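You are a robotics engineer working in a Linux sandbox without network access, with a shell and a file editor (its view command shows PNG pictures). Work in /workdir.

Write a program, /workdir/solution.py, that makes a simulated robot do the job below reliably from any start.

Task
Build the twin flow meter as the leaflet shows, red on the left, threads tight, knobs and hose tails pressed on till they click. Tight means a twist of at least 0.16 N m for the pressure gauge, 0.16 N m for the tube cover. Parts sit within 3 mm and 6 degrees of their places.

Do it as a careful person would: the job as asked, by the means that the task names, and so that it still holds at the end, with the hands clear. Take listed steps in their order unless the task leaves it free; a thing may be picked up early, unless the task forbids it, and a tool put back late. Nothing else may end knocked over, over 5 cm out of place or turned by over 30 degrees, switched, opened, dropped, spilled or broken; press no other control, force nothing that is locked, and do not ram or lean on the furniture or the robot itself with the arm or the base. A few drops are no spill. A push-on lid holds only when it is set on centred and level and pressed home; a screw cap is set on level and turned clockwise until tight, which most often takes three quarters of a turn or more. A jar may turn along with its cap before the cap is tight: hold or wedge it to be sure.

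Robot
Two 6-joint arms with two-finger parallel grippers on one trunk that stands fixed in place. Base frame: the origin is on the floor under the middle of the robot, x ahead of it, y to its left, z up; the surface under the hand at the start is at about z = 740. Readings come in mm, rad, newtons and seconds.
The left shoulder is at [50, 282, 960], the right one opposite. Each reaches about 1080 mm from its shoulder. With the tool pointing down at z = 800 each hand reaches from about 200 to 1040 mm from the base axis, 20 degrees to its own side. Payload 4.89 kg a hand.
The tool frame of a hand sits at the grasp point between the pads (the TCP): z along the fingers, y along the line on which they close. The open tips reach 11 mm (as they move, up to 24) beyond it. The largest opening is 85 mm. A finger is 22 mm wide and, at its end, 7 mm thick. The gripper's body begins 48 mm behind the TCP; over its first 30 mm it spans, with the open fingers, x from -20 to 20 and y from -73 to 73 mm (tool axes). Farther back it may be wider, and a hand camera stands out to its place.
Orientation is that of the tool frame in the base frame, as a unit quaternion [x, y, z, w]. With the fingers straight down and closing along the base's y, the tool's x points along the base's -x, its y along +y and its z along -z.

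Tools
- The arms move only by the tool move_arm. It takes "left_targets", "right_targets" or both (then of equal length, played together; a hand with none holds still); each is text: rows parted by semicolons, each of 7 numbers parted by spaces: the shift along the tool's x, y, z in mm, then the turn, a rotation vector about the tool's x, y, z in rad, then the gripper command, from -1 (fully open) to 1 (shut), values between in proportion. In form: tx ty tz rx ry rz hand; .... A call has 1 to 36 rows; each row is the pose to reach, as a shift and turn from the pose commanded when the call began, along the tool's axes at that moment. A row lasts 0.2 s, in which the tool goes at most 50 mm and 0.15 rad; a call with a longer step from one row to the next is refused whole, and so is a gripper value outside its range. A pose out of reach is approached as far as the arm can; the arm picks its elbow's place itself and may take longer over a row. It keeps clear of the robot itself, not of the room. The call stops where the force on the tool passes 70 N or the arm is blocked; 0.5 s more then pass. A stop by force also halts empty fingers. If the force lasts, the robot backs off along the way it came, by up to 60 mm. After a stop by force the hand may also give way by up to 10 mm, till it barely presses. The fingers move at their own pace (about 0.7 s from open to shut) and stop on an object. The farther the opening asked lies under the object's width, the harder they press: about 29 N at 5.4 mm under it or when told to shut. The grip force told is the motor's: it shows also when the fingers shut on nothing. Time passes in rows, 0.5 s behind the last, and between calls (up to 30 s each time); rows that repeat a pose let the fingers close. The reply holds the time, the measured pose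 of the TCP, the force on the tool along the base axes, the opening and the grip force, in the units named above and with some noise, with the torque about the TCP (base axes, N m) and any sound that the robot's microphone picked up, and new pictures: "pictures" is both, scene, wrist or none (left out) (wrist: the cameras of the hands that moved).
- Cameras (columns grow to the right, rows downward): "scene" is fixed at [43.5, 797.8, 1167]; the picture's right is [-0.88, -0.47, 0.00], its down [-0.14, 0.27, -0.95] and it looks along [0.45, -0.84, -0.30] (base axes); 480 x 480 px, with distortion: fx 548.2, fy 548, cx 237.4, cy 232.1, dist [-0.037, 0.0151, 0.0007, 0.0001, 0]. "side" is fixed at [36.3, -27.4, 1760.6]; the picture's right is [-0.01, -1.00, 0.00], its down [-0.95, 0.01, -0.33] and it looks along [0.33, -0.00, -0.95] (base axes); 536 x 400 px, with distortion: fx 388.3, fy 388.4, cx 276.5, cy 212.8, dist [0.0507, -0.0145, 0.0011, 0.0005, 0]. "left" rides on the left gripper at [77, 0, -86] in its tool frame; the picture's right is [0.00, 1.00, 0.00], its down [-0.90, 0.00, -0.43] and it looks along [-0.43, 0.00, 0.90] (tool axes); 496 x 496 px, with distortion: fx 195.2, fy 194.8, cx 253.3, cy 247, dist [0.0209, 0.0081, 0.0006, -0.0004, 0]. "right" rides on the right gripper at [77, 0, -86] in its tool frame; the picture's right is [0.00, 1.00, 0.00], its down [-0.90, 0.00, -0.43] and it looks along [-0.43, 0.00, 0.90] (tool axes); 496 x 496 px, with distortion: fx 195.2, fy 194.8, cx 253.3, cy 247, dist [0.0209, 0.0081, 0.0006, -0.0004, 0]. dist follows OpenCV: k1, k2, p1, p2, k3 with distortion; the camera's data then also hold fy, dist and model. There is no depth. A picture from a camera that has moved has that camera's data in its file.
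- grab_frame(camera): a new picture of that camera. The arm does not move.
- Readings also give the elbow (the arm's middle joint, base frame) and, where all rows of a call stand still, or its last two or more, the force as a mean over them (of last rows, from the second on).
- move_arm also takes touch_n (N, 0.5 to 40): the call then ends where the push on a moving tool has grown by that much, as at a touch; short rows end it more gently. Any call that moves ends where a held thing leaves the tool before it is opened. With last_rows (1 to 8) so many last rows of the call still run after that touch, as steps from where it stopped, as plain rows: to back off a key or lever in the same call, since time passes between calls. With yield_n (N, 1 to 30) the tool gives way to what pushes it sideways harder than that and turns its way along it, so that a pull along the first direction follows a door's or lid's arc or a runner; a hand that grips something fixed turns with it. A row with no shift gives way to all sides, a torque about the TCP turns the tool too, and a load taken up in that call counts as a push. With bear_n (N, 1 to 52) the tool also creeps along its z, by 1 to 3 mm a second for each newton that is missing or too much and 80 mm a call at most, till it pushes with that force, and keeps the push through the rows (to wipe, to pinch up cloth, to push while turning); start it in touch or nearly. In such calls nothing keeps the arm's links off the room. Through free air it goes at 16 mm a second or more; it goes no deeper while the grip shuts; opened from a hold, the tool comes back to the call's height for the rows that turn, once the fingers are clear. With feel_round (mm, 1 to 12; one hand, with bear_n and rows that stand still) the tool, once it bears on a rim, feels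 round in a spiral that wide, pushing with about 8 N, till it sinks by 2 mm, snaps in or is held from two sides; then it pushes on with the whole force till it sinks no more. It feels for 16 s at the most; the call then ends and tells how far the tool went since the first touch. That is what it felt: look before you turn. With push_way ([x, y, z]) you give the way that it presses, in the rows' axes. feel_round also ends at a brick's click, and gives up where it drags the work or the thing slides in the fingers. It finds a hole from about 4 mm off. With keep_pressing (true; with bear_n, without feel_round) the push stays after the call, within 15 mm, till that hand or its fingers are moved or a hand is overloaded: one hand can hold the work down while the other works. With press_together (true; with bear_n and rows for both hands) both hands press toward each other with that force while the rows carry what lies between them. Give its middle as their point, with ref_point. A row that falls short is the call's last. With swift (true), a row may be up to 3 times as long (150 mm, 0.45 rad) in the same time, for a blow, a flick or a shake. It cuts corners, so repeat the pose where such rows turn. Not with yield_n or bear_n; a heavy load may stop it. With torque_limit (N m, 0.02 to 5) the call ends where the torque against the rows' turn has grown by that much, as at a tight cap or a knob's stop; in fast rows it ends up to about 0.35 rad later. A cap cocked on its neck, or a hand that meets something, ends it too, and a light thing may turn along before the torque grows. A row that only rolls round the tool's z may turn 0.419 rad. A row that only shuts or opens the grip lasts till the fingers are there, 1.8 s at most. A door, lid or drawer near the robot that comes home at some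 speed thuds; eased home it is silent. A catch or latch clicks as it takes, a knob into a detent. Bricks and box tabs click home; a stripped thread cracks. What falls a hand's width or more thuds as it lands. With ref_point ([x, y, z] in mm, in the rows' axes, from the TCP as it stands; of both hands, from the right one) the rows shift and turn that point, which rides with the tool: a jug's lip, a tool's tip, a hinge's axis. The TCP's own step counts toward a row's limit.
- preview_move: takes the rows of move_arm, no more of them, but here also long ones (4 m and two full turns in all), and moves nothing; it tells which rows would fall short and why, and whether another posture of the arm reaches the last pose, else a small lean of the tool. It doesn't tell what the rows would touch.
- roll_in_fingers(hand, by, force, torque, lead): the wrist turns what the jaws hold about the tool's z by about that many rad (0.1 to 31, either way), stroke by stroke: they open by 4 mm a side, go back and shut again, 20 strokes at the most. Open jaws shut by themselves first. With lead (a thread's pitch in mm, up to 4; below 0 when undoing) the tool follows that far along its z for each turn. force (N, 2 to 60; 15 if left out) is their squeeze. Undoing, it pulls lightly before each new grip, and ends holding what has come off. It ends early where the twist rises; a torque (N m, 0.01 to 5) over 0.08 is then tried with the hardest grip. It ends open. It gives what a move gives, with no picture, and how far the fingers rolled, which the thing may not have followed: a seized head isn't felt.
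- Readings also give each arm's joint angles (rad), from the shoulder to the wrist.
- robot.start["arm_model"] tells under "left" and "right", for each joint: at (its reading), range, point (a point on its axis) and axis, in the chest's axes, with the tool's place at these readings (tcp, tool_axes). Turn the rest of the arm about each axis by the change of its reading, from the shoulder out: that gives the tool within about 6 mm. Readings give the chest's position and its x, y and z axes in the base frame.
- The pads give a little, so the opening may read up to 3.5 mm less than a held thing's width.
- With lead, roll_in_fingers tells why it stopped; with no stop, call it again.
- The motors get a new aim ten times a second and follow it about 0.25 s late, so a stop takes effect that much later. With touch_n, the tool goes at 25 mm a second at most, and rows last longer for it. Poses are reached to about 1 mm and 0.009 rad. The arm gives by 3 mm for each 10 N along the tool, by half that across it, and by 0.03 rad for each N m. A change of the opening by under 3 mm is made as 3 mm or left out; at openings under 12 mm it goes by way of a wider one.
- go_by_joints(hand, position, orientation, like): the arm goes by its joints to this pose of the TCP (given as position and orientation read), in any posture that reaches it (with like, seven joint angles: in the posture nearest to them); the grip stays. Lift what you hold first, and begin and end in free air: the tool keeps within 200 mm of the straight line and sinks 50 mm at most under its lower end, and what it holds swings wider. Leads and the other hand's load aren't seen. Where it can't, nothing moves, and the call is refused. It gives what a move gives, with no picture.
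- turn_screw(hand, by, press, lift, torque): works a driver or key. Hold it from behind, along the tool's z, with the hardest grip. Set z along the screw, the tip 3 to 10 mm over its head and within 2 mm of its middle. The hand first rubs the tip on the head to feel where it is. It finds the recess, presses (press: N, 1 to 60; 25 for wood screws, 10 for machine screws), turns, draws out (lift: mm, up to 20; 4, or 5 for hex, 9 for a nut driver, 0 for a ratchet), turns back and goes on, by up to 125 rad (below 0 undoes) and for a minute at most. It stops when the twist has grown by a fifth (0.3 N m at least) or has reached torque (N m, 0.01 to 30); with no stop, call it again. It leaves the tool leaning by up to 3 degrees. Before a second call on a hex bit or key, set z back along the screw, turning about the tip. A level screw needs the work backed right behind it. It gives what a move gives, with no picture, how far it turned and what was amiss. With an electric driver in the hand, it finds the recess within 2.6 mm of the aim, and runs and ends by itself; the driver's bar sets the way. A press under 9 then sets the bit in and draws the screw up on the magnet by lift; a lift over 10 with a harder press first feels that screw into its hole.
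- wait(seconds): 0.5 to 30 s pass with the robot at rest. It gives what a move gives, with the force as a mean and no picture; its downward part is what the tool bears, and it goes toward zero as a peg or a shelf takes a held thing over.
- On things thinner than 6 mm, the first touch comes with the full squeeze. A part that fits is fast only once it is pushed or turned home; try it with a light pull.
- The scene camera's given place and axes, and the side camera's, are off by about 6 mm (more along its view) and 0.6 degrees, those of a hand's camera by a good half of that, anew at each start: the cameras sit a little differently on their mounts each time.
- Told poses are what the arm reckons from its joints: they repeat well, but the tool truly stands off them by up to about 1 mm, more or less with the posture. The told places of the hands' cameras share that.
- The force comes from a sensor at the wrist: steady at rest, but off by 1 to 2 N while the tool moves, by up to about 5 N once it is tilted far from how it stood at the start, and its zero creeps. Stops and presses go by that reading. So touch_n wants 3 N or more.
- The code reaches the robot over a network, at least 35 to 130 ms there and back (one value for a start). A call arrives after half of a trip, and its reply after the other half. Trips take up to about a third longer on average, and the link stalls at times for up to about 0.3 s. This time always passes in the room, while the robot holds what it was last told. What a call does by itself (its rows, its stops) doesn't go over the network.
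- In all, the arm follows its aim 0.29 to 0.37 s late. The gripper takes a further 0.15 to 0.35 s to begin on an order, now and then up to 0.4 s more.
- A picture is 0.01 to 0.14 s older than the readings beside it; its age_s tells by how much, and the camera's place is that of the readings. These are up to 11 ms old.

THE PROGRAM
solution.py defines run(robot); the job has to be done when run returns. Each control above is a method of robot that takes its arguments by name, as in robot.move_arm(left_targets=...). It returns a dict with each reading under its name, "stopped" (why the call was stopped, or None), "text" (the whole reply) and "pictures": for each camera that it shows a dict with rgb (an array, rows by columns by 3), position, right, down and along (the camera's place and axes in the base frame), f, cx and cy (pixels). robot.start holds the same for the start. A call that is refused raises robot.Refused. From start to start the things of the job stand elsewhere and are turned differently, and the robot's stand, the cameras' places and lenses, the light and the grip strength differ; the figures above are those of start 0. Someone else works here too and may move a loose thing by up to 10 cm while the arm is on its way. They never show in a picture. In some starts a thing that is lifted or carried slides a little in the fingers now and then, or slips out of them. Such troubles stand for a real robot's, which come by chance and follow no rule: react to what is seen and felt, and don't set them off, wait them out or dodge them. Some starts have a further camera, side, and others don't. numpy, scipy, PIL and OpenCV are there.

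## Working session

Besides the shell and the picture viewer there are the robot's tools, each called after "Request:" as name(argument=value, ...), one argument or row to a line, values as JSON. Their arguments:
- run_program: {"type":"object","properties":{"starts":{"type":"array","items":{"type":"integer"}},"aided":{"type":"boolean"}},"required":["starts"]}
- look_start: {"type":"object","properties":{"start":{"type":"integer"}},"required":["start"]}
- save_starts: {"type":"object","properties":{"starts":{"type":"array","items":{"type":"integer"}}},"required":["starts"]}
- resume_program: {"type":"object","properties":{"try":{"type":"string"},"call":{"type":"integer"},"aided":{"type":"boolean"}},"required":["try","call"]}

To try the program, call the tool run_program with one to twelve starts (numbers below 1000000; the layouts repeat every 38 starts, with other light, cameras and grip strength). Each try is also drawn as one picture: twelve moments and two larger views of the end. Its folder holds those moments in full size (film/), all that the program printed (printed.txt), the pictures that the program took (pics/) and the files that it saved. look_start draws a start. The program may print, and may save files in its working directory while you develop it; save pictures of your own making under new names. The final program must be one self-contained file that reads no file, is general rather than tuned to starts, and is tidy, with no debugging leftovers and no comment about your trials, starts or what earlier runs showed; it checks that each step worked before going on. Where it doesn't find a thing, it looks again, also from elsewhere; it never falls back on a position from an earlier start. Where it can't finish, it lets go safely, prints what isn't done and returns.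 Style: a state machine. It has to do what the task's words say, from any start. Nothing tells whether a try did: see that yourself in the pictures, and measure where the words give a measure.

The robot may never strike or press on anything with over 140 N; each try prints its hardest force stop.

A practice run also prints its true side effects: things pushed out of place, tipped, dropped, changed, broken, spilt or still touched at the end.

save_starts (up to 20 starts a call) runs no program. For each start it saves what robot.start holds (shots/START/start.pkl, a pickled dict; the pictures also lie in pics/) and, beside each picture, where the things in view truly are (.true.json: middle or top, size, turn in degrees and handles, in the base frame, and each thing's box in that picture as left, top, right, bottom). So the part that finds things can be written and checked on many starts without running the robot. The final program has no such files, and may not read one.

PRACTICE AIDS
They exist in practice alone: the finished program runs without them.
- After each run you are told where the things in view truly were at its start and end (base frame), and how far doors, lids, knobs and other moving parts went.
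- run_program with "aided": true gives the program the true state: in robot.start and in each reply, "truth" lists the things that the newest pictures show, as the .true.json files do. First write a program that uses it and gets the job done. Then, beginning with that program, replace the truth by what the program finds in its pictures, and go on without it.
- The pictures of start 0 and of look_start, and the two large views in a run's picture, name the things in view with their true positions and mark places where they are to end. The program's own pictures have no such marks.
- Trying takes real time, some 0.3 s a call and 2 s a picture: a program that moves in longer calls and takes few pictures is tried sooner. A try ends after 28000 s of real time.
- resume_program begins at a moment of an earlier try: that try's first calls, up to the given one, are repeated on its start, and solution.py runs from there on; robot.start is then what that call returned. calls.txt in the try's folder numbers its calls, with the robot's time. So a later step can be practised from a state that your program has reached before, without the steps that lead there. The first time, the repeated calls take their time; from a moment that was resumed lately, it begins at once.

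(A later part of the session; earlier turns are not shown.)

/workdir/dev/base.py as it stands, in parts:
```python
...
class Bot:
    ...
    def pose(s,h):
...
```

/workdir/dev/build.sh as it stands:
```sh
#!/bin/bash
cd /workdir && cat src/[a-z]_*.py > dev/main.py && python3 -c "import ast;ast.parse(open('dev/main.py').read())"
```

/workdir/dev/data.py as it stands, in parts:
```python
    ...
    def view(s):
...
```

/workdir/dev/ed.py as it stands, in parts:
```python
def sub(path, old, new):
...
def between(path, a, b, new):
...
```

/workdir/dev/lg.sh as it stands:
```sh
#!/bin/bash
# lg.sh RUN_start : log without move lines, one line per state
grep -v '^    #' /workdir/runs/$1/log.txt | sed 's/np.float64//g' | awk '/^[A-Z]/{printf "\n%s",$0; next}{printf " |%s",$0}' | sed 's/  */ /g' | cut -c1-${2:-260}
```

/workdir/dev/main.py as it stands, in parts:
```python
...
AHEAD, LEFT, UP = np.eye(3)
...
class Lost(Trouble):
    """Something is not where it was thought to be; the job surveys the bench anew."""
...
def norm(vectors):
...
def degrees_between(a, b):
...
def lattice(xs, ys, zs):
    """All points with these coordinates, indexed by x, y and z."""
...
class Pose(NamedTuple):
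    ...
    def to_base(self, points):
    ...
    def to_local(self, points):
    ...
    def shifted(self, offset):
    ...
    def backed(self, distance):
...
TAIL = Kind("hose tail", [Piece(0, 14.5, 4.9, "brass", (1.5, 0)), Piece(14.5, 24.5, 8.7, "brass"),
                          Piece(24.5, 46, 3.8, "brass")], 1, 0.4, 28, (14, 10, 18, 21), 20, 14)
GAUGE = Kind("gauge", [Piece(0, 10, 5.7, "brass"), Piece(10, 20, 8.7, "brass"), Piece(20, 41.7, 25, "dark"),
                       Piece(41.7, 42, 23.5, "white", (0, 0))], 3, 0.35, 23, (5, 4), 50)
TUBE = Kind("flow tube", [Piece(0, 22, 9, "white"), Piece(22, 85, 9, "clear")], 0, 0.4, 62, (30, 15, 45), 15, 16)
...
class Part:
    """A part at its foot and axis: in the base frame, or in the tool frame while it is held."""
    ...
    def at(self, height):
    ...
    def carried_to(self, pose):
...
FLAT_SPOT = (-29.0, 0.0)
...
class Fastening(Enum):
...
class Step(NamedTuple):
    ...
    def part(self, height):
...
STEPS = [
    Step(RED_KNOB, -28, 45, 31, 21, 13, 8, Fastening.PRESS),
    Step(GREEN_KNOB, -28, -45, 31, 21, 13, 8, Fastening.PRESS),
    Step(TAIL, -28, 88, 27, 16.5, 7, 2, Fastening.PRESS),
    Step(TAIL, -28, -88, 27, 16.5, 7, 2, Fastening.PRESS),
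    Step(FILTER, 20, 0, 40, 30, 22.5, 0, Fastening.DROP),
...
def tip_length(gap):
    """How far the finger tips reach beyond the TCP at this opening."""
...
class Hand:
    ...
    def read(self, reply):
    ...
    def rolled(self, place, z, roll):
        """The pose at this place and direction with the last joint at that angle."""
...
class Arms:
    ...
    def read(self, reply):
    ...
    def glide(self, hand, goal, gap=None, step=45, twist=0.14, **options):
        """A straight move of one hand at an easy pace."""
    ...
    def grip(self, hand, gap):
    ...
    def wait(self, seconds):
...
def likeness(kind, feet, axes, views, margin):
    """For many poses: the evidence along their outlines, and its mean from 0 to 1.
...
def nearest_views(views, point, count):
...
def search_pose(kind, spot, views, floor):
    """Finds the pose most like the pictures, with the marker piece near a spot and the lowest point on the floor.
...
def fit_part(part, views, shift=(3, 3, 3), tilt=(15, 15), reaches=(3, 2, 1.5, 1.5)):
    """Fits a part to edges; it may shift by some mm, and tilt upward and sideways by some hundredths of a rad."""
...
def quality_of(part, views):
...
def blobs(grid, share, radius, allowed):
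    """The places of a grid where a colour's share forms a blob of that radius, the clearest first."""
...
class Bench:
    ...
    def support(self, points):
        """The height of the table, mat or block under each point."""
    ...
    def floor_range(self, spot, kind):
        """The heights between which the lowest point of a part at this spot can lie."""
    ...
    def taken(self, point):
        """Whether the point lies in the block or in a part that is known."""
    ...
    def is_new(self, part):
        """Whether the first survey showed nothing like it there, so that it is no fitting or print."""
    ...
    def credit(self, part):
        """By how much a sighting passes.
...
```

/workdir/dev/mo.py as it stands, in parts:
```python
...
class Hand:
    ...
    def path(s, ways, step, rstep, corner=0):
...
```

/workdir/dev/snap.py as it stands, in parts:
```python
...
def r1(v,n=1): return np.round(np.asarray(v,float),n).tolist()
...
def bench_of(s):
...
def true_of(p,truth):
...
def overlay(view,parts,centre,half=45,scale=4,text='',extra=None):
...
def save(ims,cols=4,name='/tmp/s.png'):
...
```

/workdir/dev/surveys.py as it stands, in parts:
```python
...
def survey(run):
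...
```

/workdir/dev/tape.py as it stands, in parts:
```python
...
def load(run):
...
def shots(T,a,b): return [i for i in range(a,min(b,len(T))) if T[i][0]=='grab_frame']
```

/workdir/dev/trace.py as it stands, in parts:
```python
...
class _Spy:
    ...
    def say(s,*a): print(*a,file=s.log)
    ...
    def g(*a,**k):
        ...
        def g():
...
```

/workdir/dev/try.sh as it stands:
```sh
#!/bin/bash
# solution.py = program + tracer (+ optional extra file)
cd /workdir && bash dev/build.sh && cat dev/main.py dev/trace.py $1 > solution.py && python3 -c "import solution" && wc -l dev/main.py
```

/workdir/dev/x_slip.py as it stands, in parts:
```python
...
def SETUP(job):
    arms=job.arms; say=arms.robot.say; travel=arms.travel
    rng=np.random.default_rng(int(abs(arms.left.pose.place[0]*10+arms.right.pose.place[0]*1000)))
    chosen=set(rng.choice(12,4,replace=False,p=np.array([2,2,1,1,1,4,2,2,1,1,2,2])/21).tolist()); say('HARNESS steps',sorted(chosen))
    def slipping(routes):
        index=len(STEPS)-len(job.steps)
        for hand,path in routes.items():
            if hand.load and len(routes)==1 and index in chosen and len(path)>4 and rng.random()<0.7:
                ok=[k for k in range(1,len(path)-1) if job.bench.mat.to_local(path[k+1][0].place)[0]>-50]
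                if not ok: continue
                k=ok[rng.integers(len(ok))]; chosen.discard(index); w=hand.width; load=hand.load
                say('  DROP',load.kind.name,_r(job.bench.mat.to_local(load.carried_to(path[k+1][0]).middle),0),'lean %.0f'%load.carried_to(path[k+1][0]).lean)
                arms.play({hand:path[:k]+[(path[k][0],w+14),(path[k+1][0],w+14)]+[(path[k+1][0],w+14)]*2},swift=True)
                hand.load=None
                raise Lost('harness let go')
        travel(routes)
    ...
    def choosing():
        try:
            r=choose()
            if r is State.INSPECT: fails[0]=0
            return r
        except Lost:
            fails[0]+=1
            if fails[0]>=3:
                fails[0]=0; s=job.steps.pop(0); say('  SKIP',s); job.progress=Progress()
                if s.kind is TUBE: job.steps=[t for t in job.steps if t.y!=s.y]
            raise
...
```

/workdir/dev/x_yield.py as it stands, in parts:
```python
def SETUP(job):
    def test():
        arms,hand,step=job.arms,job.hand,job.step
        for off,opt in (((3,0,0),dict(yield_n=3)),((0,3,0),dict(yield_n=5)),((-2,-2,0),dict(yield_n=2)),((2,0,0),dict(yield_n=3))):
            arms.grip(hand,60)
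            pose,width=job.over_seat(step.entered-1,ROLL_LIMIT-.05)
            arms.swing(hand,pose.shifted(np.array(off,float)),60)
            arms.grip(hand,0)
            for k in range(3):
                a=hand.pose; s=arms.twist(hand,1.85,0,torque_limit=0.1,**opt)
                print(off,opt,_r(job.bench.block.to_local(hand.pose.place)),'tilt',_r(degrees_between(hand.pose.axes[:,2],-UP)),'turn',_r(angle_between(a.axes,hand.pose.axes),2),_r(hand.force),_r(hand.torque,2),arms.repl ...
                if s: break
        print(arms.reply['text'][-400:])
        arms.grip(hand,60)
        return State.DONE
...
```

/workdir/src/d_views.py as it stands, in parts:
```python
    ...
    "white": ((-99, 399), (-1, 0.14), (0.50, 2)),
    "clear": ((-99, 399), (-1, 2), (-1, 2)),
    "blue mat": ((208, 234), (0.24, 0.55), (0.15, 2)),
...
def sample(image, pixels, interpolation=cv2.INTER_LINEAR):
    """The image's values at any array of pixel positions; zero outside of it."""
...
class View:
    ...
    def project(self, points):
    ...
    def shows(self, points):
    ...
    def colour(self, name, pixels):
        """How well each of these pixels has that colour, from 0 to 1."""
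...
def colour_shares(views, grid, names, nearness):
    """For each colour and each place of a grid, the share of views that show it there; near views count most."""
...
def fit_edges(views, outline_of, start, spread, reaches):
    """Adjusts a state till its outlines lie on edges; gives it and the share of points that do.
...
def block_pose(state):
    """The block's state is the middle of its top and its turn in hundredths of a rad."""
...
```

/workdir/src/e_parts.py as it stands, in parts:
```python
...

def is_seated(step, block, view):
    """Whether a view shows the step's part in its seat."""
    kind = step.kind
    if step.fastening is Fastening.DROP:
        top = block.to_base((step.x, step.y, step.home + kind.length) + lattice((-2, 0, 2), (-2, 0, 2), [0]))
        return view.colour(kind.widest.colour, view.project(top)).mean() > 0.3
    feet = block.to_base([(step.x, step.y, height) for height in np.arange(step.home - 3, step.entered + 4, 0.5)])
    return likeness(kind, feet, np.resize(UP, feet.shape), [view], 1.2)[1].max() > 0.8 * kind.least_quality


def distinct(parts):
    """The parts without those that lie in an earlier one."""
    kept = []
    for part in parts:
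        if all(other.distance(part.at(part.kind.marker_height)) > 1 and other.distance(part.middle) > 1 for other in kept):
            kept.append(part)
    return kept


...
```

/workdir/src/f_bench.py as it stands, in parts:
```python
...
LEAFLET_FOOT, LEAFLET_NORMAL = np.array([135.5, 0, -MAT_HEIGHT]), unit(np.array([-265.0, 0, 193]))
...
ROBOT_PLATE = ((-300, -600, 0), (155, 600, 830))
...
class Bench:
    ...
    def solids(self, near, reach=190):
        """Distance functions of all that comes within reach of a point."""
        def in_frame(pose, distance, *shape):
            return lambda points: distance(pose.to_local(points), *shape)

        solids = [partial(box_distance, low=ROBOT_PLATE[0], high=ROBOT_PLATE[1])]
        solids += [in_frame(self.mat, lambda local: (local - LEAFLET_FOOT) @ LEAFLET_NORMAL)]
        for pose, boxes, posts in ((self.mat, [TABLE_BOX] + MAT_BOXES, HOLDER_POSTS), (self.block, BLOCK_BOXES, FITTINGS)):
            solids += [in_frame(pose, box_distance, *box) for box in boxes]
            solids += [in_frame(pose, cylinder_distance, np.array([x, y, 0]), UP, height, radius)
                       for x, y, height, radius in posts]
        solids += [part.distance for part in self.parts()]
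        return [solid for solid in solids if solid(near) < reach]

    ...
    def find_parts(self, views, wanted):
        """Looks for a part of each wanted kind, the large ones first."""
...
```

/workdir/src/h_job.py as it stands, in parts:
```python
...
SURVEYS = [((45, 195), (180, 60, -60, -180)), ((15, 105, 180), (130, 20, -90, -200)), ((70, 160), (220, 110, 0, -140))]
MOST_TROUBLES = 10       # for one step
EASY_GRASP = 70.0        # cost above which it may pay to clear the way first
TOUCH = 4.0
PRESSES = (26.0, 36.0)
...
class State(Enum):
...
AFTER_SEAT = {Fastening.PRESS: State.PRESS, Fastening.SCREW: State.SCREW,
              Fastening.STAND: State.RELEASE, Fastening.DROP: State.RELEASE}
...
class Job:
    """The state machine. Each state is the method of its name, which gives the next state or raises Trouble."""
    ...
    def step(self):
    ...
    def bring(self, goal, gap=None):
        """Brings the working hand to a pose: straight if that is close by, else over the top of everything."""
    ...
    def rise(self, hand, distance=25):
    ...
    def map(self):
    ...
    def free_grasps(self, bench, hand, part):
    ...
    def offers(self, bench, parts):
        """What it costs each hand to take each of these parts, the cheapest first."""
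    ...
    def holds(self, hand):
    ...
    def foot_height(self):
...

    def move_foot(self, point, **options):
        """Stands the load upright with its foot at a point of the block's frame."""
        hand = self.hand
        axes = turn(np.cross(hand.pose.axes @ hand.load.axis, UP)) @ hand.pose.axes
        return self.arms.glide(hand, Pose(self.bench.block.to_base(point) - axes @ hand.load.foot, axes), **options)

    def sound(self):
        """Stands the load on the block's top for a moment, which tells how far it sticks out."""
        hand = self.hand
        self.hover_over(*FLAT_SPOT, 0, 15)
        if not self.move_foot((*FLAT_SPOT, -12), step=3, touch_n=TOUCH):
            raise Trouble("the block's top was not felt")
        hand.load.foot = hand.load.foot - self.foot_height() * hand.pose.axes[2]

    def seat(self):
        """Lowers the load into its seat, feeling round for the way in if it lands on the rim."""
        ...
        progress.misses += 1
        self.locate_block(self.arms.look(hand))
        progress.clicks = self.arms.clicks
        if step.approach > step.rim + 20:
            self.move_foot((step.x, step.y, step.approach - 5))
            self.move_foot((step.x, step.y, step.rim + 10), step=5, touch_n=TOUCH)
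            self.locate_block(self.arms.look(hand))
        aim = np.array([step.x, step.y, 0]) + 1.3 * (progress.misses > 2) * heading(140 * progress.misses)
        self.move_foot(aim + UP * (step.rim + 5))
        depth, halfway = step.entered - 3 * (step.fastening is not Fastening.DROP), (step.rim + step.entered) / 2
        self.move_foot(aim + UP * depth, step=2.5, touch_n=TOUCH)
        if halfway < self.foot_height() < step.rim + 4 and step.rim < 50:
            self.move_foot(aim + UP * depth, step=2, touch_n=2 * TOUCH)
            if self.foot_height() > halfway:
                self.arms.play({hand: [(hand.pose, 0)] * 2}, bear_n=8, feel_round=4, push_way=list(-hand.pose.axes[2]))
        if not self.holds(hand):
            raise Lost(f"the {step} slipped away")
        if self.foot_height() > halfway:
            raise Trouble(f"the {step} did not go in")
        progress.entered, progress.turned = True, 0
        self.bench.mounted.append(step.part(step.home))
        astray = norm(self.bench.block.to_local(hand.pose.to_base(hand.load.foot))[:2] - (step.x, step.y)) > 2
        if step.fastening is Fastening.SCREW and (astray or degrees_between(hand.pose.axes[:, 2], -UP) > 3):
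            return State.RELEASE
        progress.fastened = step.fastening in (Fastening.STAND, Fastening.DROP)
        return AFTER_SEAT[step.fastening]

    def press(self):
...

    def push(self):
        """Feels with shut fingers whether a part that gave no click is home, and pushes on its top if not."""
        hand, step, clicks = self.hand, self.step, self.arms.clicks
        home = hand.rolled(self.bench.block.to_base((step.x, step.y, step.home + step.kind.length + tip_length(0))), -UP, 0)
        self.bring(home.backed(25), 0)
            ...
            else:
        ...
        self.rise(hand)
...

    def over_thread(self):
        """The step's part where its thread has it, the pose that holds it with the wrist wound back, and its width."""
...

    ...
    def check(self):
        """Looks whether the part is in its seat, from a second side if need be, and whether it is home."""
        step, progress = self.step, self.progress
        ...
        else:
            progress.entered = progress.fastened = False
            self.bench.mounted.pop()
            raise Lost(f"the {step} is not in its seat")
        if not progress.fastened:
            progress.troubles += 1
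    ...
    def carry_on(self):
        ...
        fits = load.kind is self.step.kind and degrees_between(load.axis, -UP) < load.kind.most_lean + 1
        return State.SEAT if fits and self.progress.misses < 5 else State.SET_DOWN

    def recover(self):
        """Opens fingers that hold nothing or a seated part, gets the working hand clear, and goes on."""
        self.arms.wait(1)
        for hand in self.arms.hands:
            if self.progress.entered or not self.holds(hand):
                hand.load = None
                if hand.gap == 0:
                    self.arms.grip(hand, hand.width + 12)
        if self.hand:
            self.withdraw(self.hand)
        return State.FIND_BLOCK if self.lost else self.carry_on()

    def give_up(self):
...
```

View /tmp/s.png

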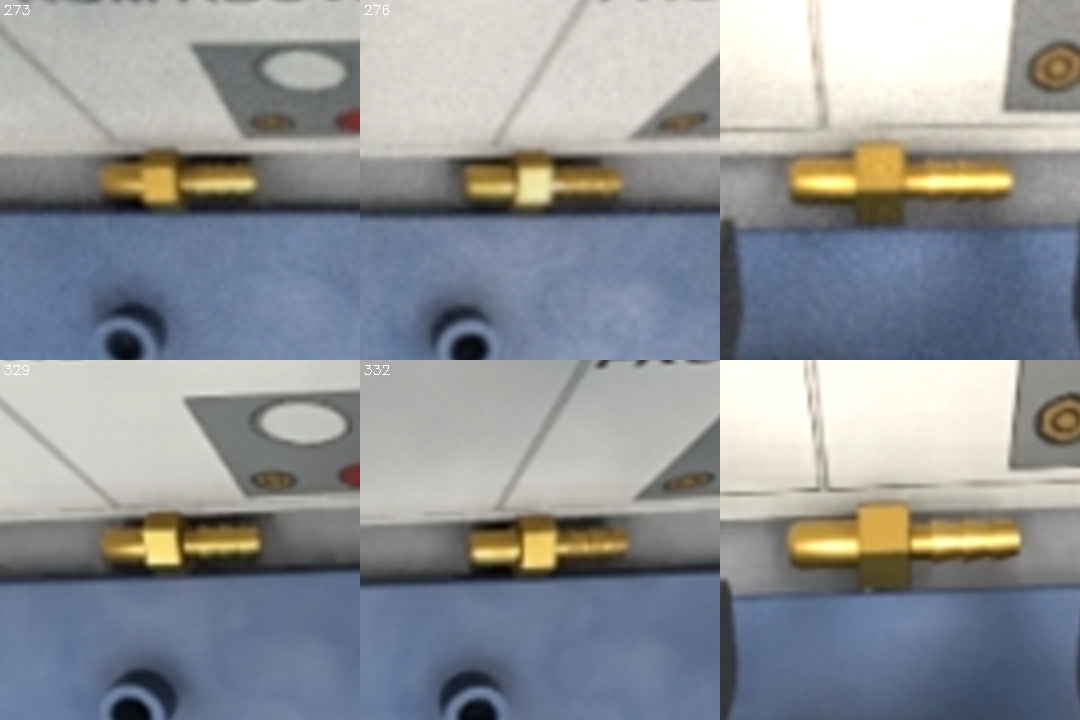

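```bash
cd /workdir; export OMP_NUM_THREADS=1 OPENBLAS_NUM_THREADS=1; bash dev/lg.sh 021_start29 420 | grep "^MAP" | cut -c1-330 | tail -n +2; cat dev/t_find2.py
```

```text
MAP left flow tube #302 t381 pic82 right | block [320.9, -47.8, 785.4, -0.8] found [('tube cover', [-87.0, -89.0, -18.0], 82, 0.6), ('tube cover', [119.0, 174.0, 16.0], 0, 0.36), ('flow tube', [127.0, 109.0, 7.0], 0, 0.66), ('flow tube', [84.0, 219.0, -37.0], 90, 0.46), ('red float', [-100.0, 20.0, -37.0], 0, 0.93)]
MAP right flow tube #355 t460 pic105 right | block [320.9, -47.5, 785.4, -0.7] found [('tube cover', [-87.0, -89.0, -18.0], 82, 0.62), ('tube cover', [119.0, 174.0, 16.0], 0, 0.34), ('flow tube', [89.0, 216.0, -37.0], 90, 0.48), ('red float', [-100.0, 21.0, -37.0], 0, 0.94)]
MAP right flow tube #384 t489 pic123 right | block [320.9, -47.8, 785.4, -0.6] found [('tube cover', [-87.0, -89.0, -19.0], 84, 0.61), ('tube cover', [119.0, 174.0, 16.0], 0, 0.35), ('flow tube', [91.0, 217.0, -37.0], 90, 0.42), ('red float', [-100.0, 21.0, -37.0], 0, 0.93)]
MAP left red float #422 t522 pic147 right | block [320.9, -47.6, 785.4, -0.9] found [('tube cover', [-87.0, -89.0, -19.0], 83, 0.61), ('red float', [-100.0, 21.0, -37.0], 0, 0.9)]
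MAP left red float #468 t565 pic168 right | block [321.0, -47.7, 785.4, -0.7] found [('tube cover', [-87.0, -89.0, -18.0], 82, 0.63)]
MAP left red float #497 t588 pic186 right | block [321.1, -47.9, 785.4, -0.7] found [('tube cover', [-87.0, -89.0, -18.0], 83, 0.61)]
MAP left red float #535 t622 pic210 right | block [321.2, -47.9, 785.4, -0.8] found [('tube cover', [-88.0, -90.0, -20.0], 85, 0.61)]
MAP left tube cover #564 t648 pic228 right | block [321.0, -47.5, 785.4, -0.9] found [('tube cover', [-87.0, -89.0, -18.0], 82, 0.61)]
MAP left tube cover #609 t692 pic249 right | block [320.9, -47.5, 785.4, -0.7] found [('tube cover', [124.0, 72.0, -17.0], 90, 0.54)]
"""finder on the first survey of taped runs"""
import sys,time,glob; sys.path.insert(0,'/workdir/dev')
from surveys import *
ALL=[s.kind for s in STEPS]
def run(r):
    try: V,B,things=survey(r)
    except Exception as e: return r,None,[repr(e)],[]
    t0=time.process_time(); cands=[]; un=B.credit
    def spy(p):
        u=un(p); p.score=u+p.kind.least_quality
        if all(p is not c for c in cands): cands.append(p)
        return u
    B.mounted=[]; B.loose=[]; B.credit=spy; B.find_parts(V,ALL); del B.credit; t1=time.process_time(); out=[]; rows=[]
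    for name,kind in TN.items():
        T=[t for t in things if t['name']==name]; good=[]
        for t in T:
            c=np.array(t['centre']); near=[p for p in B.loose if p.kind is kind and norm(p.middle-c)<14]
            if near: p=near[0]; e=norm(p.middle-c); dl=abs(p.lean-t['tilt']); dl=min(dl,abs(180-p.lean-t['tilt'])) if kind.symmetric else dl; good.append((p.quality,e,dl))
            else: good.append((0,99,99)); out.append(name+' MISS')
            if near and (e>4.5 or dl>12): out.append('%s q%.2f e%.1f l%.0f'%(name,p.quality,e,dl))
        if not good: continue
        bad=sorted([p for p in cands if p.kind is kind and all(norm(p.middle-t['centre'])>=14 for t in T)],key=lambda p:-p.score); bq=max(bad[0].score,0) if bad else 0
        if bad and bq>min(g[0] for g in good)-0.1: out.append('%s %.2f x%.2f%s l%.0f'%(name,min(g[0] for g in good),bq,B.mat.to_local(bad[0].middle).round().astype(int).tolist(),bad[0].lean))
        rows+=[(kind.name,*g,bq) for g in good]
    return r,round(t1-t0),out,rows
if __name__=='__main__':
    from multiprocessing import Pool
    cv2.setNumThreads(1)
    runs=sys.argv[1:] or [p.split('/')[-1] for p in sorted(glob.glob('/workdir/runs/01[346]_start*'))]
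    R=Pool(2).map(run,runs,1)
    for r in R: print(*r[:2],' | '.join(r[2]))
    rows=sum((r[3] for r in R),[])
    for k in TN.values():
        a=np.array([r[1:] for r in rows if r[0]==k.name]); print('%-12s q min %.2f med %.2f e med %.1f lean med %.1f false max %.2f med %.2f'%(k.name,a[:,0].min(),np.median(a[:,0]),np.median(a[:,1]),np.median(a[:,2]),a[:,3].max(),np.median(a[:,3])))
```

```bash
cd /workdir; export OMP_NUM_THREADS=1 OPENBLAS_NUM_THREADS=1; cat > dev/resurvey.py <<'E'
"""a later survey of a taped run (the one that ends at MAP #call) -> views, bench, truth, wanted"""
import sys; sys.path.insert(0,'/workdir/dev')
from surveys import *
_F={}
def survey_at(run,call):
    T=load(run); S=[]
    for i in shots(T,0,call+1)[::-1]:
        if T[i][2]['snap']['state'] not in ('SURVEY','FIND_BLOCK'): break
        S.insert(0,i)
    hands={}; V=[]; things={}
    for i in S:
        h,v,s,tr=at(T,i); v.hand=hands.setdefault(h.name,h); V.append(v)
        for t in tr: things[t['name'],tuple(t['centre'])]=t
    b=bench_of(s)
    if run not in _F: _F.clear(); _F[run]=survey(run)[0]
    b.first_views=_F[run]
    return V,b,list(things.values()),[st.kind for st in STEPS[s['step']:]]
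def maps(run):
    import re
    return [int(m) for m in re.findall(r'^MAP.*#(\d+)',open(f'/workdir/runs/{run}/log.txt').read(),re.M)][1:]
E
python3 - <<'E'
import sys; sys.path.insert(0,'dev')
from resurvey import *
V,b,things,wanted=survey_at('021_start29',302)
t=[t for t in things if t['name']=='flow tube' and t['centre'][2]>810][0]; print(t,b.block.to_local(np.array(t['centre'])))
p=Part(TUBE,np.array(t['centre'])-UP*42.5,UP); near=nearest_views(V,p.at(11),6)
f=fit_part(p,near); print('q',quality_of(p,near),f.quality,'credit',b.credit(f),'new',b.is_new(f),b.taken(f.middle),b.floor_range(p.at(11),TUBE))
s=search_pose(TUBE,p.at(11),near,b.floor_range(p.at(11),TUBE)); print(s.middle,s.lean,s.quality)
grid = b.mat.to_base(lattice(np.arange(-168, 142, 3), np.arange(-399, 400, 3), np.arange(-7, 60, 3)))
sh=colour_shares(V,grid,['white'],4); rise=grid[...,2]-b.support(grid); allowed=(rise>1)&(rise<11+9+15)
for k,x in enumerate(itertools.islice(blobs(grid,sh['white'],9,allowed),150)):
    if norm((x-p.at(11))[:2])<25: print(k,r1(x-p.at(11)),b.taken(x))
print(k)
save([overlay(v,[f],p.middle,60,3) for v in near],3)
E
```

```text
{'name': 'flow tube', 'centre': [336.0, -140.0, 828.0], 'size': [18.0, 18.0, 85.0], 'yaw': -93.0, 'tilt': 0, 'foot_top_z': [786.0, 871.0]} [ 15.85483539 -92.03260312  42.57032337]
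q 0.44524412739664604 0.4379469837580705 credit -0.012053016241929518 new True False (np.float64(748.4282836914062), np.float64(790.4296766284901))
[ 308.50674186 -147.11010331  791.58191317] 91.65967778035045 0.4008564149290981
3 [19.3, -1.1, -9.1] True
70 [-22.7, -1.1, -9.1] True
103 [1.3, -1.1, 8.9] False
149
```

View /tmp/s.png

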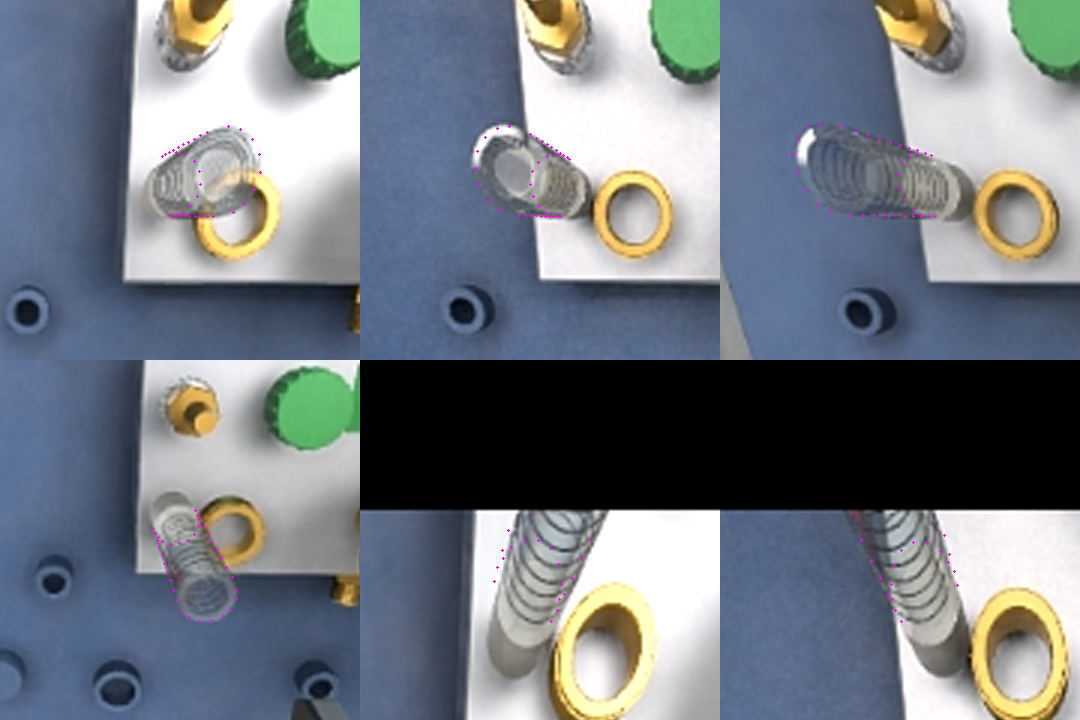

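```bash
cd /workdir; export OMP_NUM_THREADS=1 OPENBLAS_NUM_THREADS=1; rm -rf /tmp/src_before10; cp -r src /tmp/src_before10
python3 - <<'E'
import sys; sys.path.insert(0,'dev')
from ed import *
sub('h_job.py',"MOST_TROUBLES = 10       # for one step\n","MOST_TROUBLES = 10       # for one step\nMOST_MISSES = 5          # of a seat, before the part is put down and taken anew\n")
sub('h_job.py',"""        if not self.move_foot((*FLAT_SPOT, -12), step=3, touch_n=TOUCH):
            raise""","""        if not self.move_foot((*FLAT_SPOT, -12), step=3, touch_n=TOUCH):
            self.progress.misses = MOST_MISSES
            raise""")
sub('h_job.py',"self.progress.misses < 5 else","self.progress.misses < MOST_MISSES else")
sub('h_job.py',"""        self.move_foot(aim + UP * (step.rim + 5))
""","""        self.move_foot(aim + UP * max(step.rim + 5, self.foot_height() - 5))
""")
sub('h_job.py',"""        progress.entered, progress.turned = True, 0
        self.bench.mounted.append(step.part(step.home))
        astray = norm(self.bench.block.to_local(hand.pose.to_base(hand.load.foot))[:2] - (step.x, step.y)) > 2
        if step.fastening is Fastening.SCREW and (astray or degrees_between(hand.pose.axes[:, 2], -UP) > 3):
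            return State.RELEASE
        progress.fastened = step.fastening in (Fastening.STAND, Fastening.DROP)
        return AFTER_SEAT[step.fastening]
""","""        self.note_entry()
        if step.fastening is Fastening.SCREW and (self.off_seat(hand) > 2 or degrees_between(hand.pose.axes[:, 2], -UP) > 3):
            return State.RELEASE
        return AFTER_SEAT[step.fastening]
""")
sub('h_job.py','''    def move_foot(self, point''','''    def off_seat(self, hand):
        """How far to the side of the step's seat a hand holds the foot of its load."""
        return math.dist(self.bench.block.to_local(hand.pose.to_base(hand.load.foot))[:2], (self.step.x, self.step.y))

    def note_entry(self):
        self.progress.entered, self.progress.turned = True, 0
        self.progress.fastened = self.step.fastening in (Fastening.STAND, Fastening.DROP)
        self.bench.mounted.append(self.step.part(self.step.home))

    def move_foot(self, point''')
sub('h_job.py','''        """Opens fingers that hold nothing or a seated part, gets the working hand clear, and goes on."""
        self.arms.wait(1)
        for hand in self.arms.hands:
            if self.progress.entered or not self.holds(hand):
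                hand.load = None
''','''        """Opens fingers that hold nothing or a seated part, gets the working hand clear, and goes on.

        A part that has slipped away above its seat is looked for there first.
        """
        self.arms.wait(1)
        for hand in self.arms.hands:
            if self.progress.entered or not self.holds(hand):
                if hand.load and hand.load.kind is self.step.kind and not self.progress.entered and self.off_seat(hand) < 40:
                    self.note_entry()
                hand.load = None
''')
sub('f_bench.py',"""        solids = [partial(box_distance, low=ROBOT_PLATE[0], high=ROBOT_PLATE[1])]
        solids += [in_frame(self.mat, lambda local: (local - LEAFLET_FOOT) @ LEAFLET_NORMAL)]
""","""        leaflet = in_frame(self.mat, lambda local: (local - LEAFLET_FOOT) @ LEAFLET_NORMAL)
        pushed_back = -min([0] + [leaflet(part.middle) - part.kind.radius for part in self.loose])
        solids = [partial(box_distance, low=ROBOT_PLATE[0], high=ROBOT_PLATE[1]), lambda points: leaflet(points) + pushed_back]
""")
s=open('dev/x_slip.py').read().replace("""                hand.load=None
""","""                arms.grip(hand,0)
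""").replace("p=np.array([2,2,1,1,1,4,2,2,1,1,2,2])/21","p=np.array([2,2,3,3,1,3,2,2,1,1,2,2])/24")
open('dev/x_slip.py','w').write(s)
E
bash dev/build.sh; python3 - <<'E'
import sys,time; sys.path.insert(0,'dev')
from resurvey import *
class R: pass
for call in (240,308,382,440):
    V,b,things,wanted=survey_at('021_start5',call); b.find_parts(V,[TAIL,GAUGE]); T=load('021_start5'); r=R(); r.start=T[0][2]; job=Job(r); job.bench=b; job.middle=b.mat.to_base((-40,0,36))
    for p in b.loose:
        if p.kind is TAIL:
            o=job.offers(b,[p]); g=o and next(job.free_grasps(b,o[0].hand,p)); print(call,r1(b.mat.to_local(p.middle)),round(p.lean),g and (g.purpose.name,round(g.cost),round(g.width),round(degrees_between(g.pose.axes[:,2],-UP))))
E
grep -h -A1 "r1[0-9] .*touch_n': 4.0} stopped\|l1[0-9] .*touch_n': 4.0} stopped" runs/01[79]_*/log.txt | grep -B1 "^  block" | grep "#" | head; python3 dev/t_check.py 019_start236 019_start237 019_start242 019_start252 019_start253
```

```text
240 [131.6, -19.6, 5.4] 98 ('MOVE', 141, 10, 28)
308 [136.6, -20.3, -1.3] 90 ('MOVE', 118, 46, 45)
382 [137.6, -26.4, -1.3] 90 ('MOVE', 264, 46, 45)
440 [137.7, -26.4, -1.3] 90 ('MOVE', 279, 46, 45)
('cover', False) 35 q [0.0, 0.0, 0.0, 0.02, 0.11] dz [-3.0, -3.0, -3.0, 4.8, 7.5]
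('cover', True) 11 q [0.34, 0.36, 0.45, 0.49, 0.51] dz [-3.0, -2.5, -1.0, 2.0, 6.0]
('gauge', False) 10 q [0.02, 0.02, 0.04, 0.08, 0.08] dz [-2.5, -1.2, 2.5, 6.6, 7.5]
('gauge', True) 26 q [0.43, 0.55, 0.67, 0.81, 0.84] dz [-3.0, -2.0, 1.0, 1.8, 2.0]
('knob', True) 52 q [0.21, 0.44, 0.75, 0.86, 0.87] dz [-3.0, 0.0, 1.0, 2.4, 8.5]
('tail', False) 10 q [0.0, 0.0, 0.0, 0.0, 0.0] dz [-3.0, -3.0, -3.0, -3.0, -3.0]
('tail', True) 35 q [0.29, 0.35, 0.65, 0.75, 0.8] dz [-2.5, -1.5, 1.0, 1.8, 4.0]
('tube', False) 29 q [0.02, 0.04, 0.11, 0.25, 0.29] dz [-3.0, -2.6, 1.5, 3.5, 3.5]
('tube', True) 10 q [0.36, 0.36, 0.46, 0.52, 0.58] dz [-3.0, -3.0, -1.5, 0.5, 0.5]
```

```bash
cd /workdir; export OMP_NUM_THREADS=1 OPENBLAS_NUM_THREADS=1; ls runs | sed 's/_start.*//' | sort | uniq -c | tr '\n' ' '; du -sh runs; cat > dev/t_seated.py <<'E'
"""margins of is_seated: own step (positive) and empty seats of the same kind from the nearest views"""
import sys,collections,glob; sys.path.insert(0,'/workdir/dev')
from snap import *
def one(run):
    R=[]; T=load(run)
    for i in shots(T,0,9999):
        s=T[i][2]['snap']
        if s['state']!='CHECK': continue
        h,v,s,tr=at(T,i); blk=block_pose(fit_edges([v],block_outline,s['block'],(3,3,.01,2),(5,3,2,1.5)).state)
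        for k,st in enumerate(STEPS):
            p=st.part(st.home).carried_to(blk)
            if k<s['step'] or not v.shows(p.at(np.array([0,p.kind.length]))).all() or norm((h.pose.place-p.foot)[:2])>100: continue
            t=true_of(p,tr); there=bool(t and norm(p.middle-t['centre'])<8)
            if st.fastening is Fastening.DROP:
                if norm((v.place-p.foot)[:2])>25: continue
                top=blk.to_base((st.x,st.y,st.home+st.kind.length)+lattice((-2,0,2),(-2,0,2),[0])); q=v.colour(st.kind.widest.colour,v.project(top)).mean()/0.3; there=there or k==s['step']
            else:
                hs=np.arange(st.home-3,st.entered+4,.5); feet=blk.to_base([(st.x,st.y,z) for z in hs])
                q=likeness(st.kind,feet,np.resize(UP,feet.shape),[v],1.2)[1].max()/(0.8*st.kind.least_quality)
            R.append((st.kind.name,there,float(q),run,i))
    return R
if __name__=='__main__':
    from multiprocessing import Pool
    cv2.setNumThreads(1)
    rows=sum(Pool(2).map(one,[p.split('/')[-1] for a in sys.argv[1:] for p in sorted(glob.glob('/workdir/runs/%s*'%a))],1),[])
    for key in sorted({r[:2] for r in rows}):
        L=sorted([r for r in rows if r[:2]==key],key=lambda r:r[2]*(1 if key[1] else -1)); print(key,len(L),'median %.2f'%L[len(L)//2][2],'worst',[(round(r[2],2),r[3],r[4]) for r in L[:3]])
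E
time python3 dev/t_seated.py 016 017 019 021
```

```text
      1 003       1 004       1 005       6 006       1 007       3 008       3 009       4 010      12 011       4 012       8 013      10 014       1 015      10 016      10 017       1 018      10 019       6 020       8 021 6.7G	runs
('filter', False) 3 median 0.12 worst [(0.13, '019_start255', 93), (0.12, '017_start196', 93), (0.09, '019_start253', 94)]
('filter', True) 39 median 3.33 worst [(0.67, '016_start183', 260), (0.82, '021_start33', 333), (1.0, '016_start185', 175)]
('flow tube', False) 236 median 0.34 worst [(0.96, '017_start207', 119), (0.95, '017_start196', 209), (0.9, '019_start236', 68)]
('flow tube', True) 73 median 1.45 worst [(0.9, '021_start20', 389), (0.9, '019_start259', 368), (0.96, '017_start200', 246)]
('gauge', False) 136 median 0.21 worst [(0.98, '016_start177', 118), (0.9, '019_start253', 118), (0.57, '016_start182', 272)]
('gauge', True) 42 median 2.55 worst [(1.84, '017_start201', 306), (1.87, '021_start20', 366), (1.99, '019_start259', 345)]
('green float', False) 8 median 0.00 worst [(0.0, '016_start182', 314), (0.0, '017_start198', 284), (0.0, '017_start207', 314)]
('green float', True) 32 median 3.33 worst [(2.94, '017_start201', 399), (2.99, '021_start20', 649), (3.17, '016_start185', 312)]
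('green knob', False) 38 median 0.00 worst [(0.0, '016_start176', 69), (0.0, '016_start177', 69), (0.0, '016_start178', 67)]
('green knob', True) 39 median 1.80 worst [(0.94, '021_start5', 120), (1.09, '016_start179', 93), (1.1, '019_start255', 93)]
('hose tail', False) 77 median 0.00 worst [(0.0, '016_start176', 69), (0.0, '016_start176', 95), (0.0, '016_start177', 69)]
('hose tail', True) 74 median 2.17 worst [(1.09, '016_start177', 118), (1.19, '019_start253', 118), (1.3, '017_start207', 143)]
('red float', False) 2 median 0.00 worst [(0.0, '017_start196', 209), (0.0, '019_start265', 244)]
('red float', True) 31 median 3.33 worst [(3.29, '016_start183', 384), (3.31, '016_start182', 385), (3.33, '016_start176', 398)]
('red knob', True) 38 median 2.39 worst [(1.74, '021_start5', 95), (1.79, '016_start176', 69), (1.85, '021_start22', 68)]
('tube cover', False) 355 median 0.00 worst [(0.67, '019_start236', 347), (0.56, '021_start2', 315), (0.47, '016_start186', 298)]
('tube cover', True) 68 median 2.65 worst [(1.93, '016_start182', 456), (2.1, '016_start182', 512), (2.12, '019_start237', 479)]
real	0m23.885s
user	0m40.320s
sys	0m5.793s
```

```bash
cd /workdir; export OMP_NUM_THREADS=1 OPENBLAS_NUM_THREADS=1; python3 - <<'E'
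import sys; sys.path.insert(0,'dev')
from snap import *
ims=[]
for run,i in (('016_start183',260),('021_start33',333),('016_start185',175),('019_start255',93),('021_start5',120),('021_start20',389),('019_start259',368),('017_start207',119)):
    T=load(run); h,v,s,tr=at(T,i); blk=block_pose(fit_edges([v],block_outline,s['block'],(3,3,.01,2),(5,3,2,1.5)).state)
    st=STEPS[4] if len(ims)<4 else STEPS[s['step']]; p=st.part(st.home).carried_to(blk)
    ims.append(overlay(v,[],p.middle,22 if len(ims)<4 else 66,6 if len(ims)<4 else 2,run))
    if len(ims)<5:
        top=blk.to_base((st.x,st.y,18)+lattice((-2,0,2),(-2,0,2),[0])); c=sample(v.image,v.project(top)).reshape(-1,3); print(run,np.round(cv2.cvtColor(c[None]/255,cv2.COLOR_RGB2HSV)[0].mean(0),2))
save(ims,4)
E
```

```text
016_start183 [32.67  0.68  0.23]
021_start33 [31.05  0.7   0.21]
016_start185 [32.48  0.67  0.25]
019_start255 [57.36  0.08  0.29]
```

View /tmp/s.png

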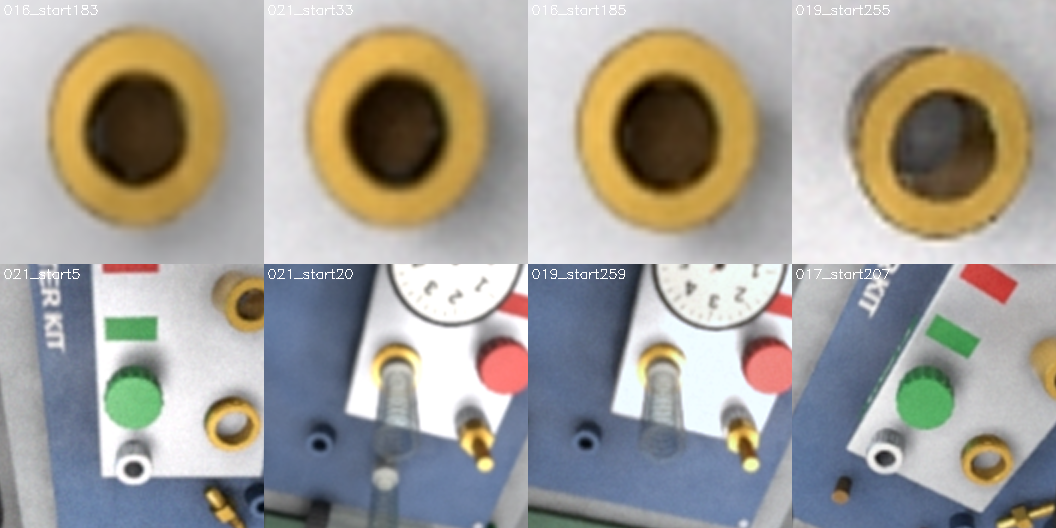

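```bash
cd /workdir; export OMP_NUM_THREADS=1 OPENBLAS_NUM_THREADS=1
python3 - <<'E'
import sys; sys.path.insert(0,'dev')
from ed import *
sub('d_views.py','''    "clear": ((-99''','''    "tinted": ((-99, 399), (0.33, 2), (0.08, 2)),
    "clear": ((-99''')
between('e_parts.py','def is_seated(','def distinct(','''def is_seated(step, block, view):
    """Whether a view shows the step's part in its seat. The floor of an empty bore is grey."""
    kind = step.kind
    if step.fastening is Fastening.DROP:
        top = block.to_base((step.x, step.y, step.home + kind.length) + lattice((-2, 0, 2), (-2, 0, 2), [0]))
        return view.colour("tinted", view.project(top)).mean() > 0.5
    feet = block.to_base([(step.x, step.y, height) for height in np.arange(step.home - 3, step.entered + 4, 0.5)])
    share = {Fastening.PRESS: 0.5, Fastening.STAND: 0.9, Fastening.SCREW: 1.1}[step.fastening]
    return likeness(kind, feet, np.resize(UP, feet.shape), [view], 1.2)[1].max() > share * kind.least_quality


''')
between('h_job.py','    def push(self):','    def over_thread(','''    def feel_top(self):
        """Touches the step's part with shut fingers; gives how far it stands above its home."""
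        hand, step = self.hand, self.step
        home = hand.rolled(self.bench.block.to_base((step.x, step.y, step.home + step.kind.length + tip_length(0))), -UP, 0)
        self.bring(home.backed(25), 0)
        if not self.arms.glide(hand, home.shifted(-UP * 5), step=3, touch_n=TOUCH):
            raise self.note_absence()
        return hand.pose.place[2] - home.place[2]

    def push(self):
        """Feels whether a part that gave no click is home, and pushes on its top if not."""
        hand, clicks = self.hand, self.arms.clicks
        if proud := self.feel_top() > 2:
            self.arms.glide(hand, hand.pose.shifted(-UP * 28), step=2, touch_n=PRESSES[-1])
        self.progress.fastened = not proud or self.arms.clicks > clicks
        self.rise(hand)
        return State.CHECK

''')
sub('h_job.py','''    def move_foot(self, point''','''    def note_absence(self):
        self.progress.entered = self.progress.fastened = False
        self.bench.mounted.pop()
        return Lost(f"the {self.step} is not in its seat")

    def move_foot(self, point''')
sub('h_job.py','''        """Looks whether the part is in its seat, from a second side if need be, and whether it is home."""''',
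'''        """Looks whether the part is in its seat and home. If in doubt, it looks from a second side, or feels."""''')
sub('h_job.py','''            progress.entered = progress.fastened = False
            self.bench.mounted.pop()
            raise Lost(f"the {step} is not in its seat")
''','''            if step.fastening is not Fastening.STAND or self.feel_top() > 3:
                raise self.note_absence()
            self.rise(self.hand)
''')
s=open('dev/t_seated.py').read()
s=s.replace("q=v.colour(st.kind.widest.colour,v.project(top)).mean()/0.3","q=v.colour('tinted',v.project(top)).mean()/0.5").replace("/(0.8*st.kind.least_quality)","/({Fastening.PRESS: 0.5, Fastening.STAND: 0.9, Fastening.SCREW: 1.1}[st.fastening]*st.kind.least_quality)")
open('dev/t_seated.py','w').write(s)
E
bash dev/build.sh; python3 dev/t_seated.py 016 017 019 021 | cut -c1-170
```

```text
('filter', False) 3 median 0.07 worst [(0.08, '019_start255', 93), (0.07, '017_start196', 93), (0.05, '019_start253', 94)]
('filter', True) 39 median 2.00 worst [(2.0, '016_start176', 206), (2.0, '016_start177', 174), (2.0, '016_start178', 185)]
('flow tube', False) 236 median 0.31 worst [(0.85, '017_start207', 119), (0.85, '017_start196', 209), (0.8, '019_start236', 68)]
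('flow tube', True) 73 median 1.29 worst [(0.8, '021_start20', 389), (0.8, '019_start259', 368), (0.86, '017_start200', 246)]
('gauge', False) 136 median 0.15 worst [(0.71, '016_start177', 118), (0.66, '019_start253', 118), (0.42, '016_start182', 272)]
('gauge', True) 42 median 1.85 worst [(1.34, '017_start201', 306), (1.36, '021_start20', 366), (1.45, '019_start259', 345)]
('green float', False) 8 median 0.00 worst [(0.01, '021_start20', 366), (0.0, '019_start259', 345), (0.0, '016_start182', 314)]
('green float', True) 32 median 2.00 worst [(1.88, '021_start20', 649), (1.89, '017_start201', 399), (1.97, '021_start33', 471)]
('green knob', False) 38 median 0.00 worst [(0.0, '016_start176', 69), (0.0, '016_start177', 69), (0.0, '016_start178', 67)]
('green knob', True) 39 median 2.88 worst [(1.5, '021_start5', 120), (1.75, '016_start179', 93), (1.76, '019_start255', 93)]
('hose tail', False) 77 median 0.00 worst [(0.0, '016_start176', 69), (0.0, '016_start176', 95), (0.0, '016_start177', 69)]
('hose tail', True) 74 median 3.47 worst [(1.74, '016_start177', 118), (1.9, '019_start253', 118), (2.09, '017_start207', 143)]
('red float', False) 2 median 0.00 worst [(0.0, '017_start196', 209), (0.0, '019_start265', 244)]
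('red float', True) 31 median 2.00 worst [(2.0, '016_start183', 384), (2.0, '016_start176', 398), (2.0, '016_start178', 301)]
('red knob', True) 38 median 3.83 worst [(2.79, '021_start5', 95), (2.86, '016_start176', 69), (2.96, '021_start22', 68)]
('tube cover', False) 355 median 0.00 worst [(0.49, '019_start236', 347), (0.41, '021_start2', 315), (0.34, '016_start186', 298)]
('tube cover', True) 68 median 1.93 worst [(1.4, '016_start182', 456), (1.53, '016_start182', 512), (1.54, '019_start237', 479)]
```

```bash
cd /workdir; export OMP_NUM_THREADS=1 OPENBLAS_NUM_THREADS=1
python3 - <<'E'
s=open('dev/x_slip.py').read()
s+='''    press=job.press
    def pressing():
        if rng.random()<0.35: say('  HARNESS no press'); return State.RELEASE
        return press()
    job.press=pressing
'''
s=s.replace("if fails[0]>=3","if fails[0]>=2")
open('dev/x_slip.py','w').write(s)
E
bash dev/try.sh dev/x_slip.py
```

```text
2118 dev/main.py
```

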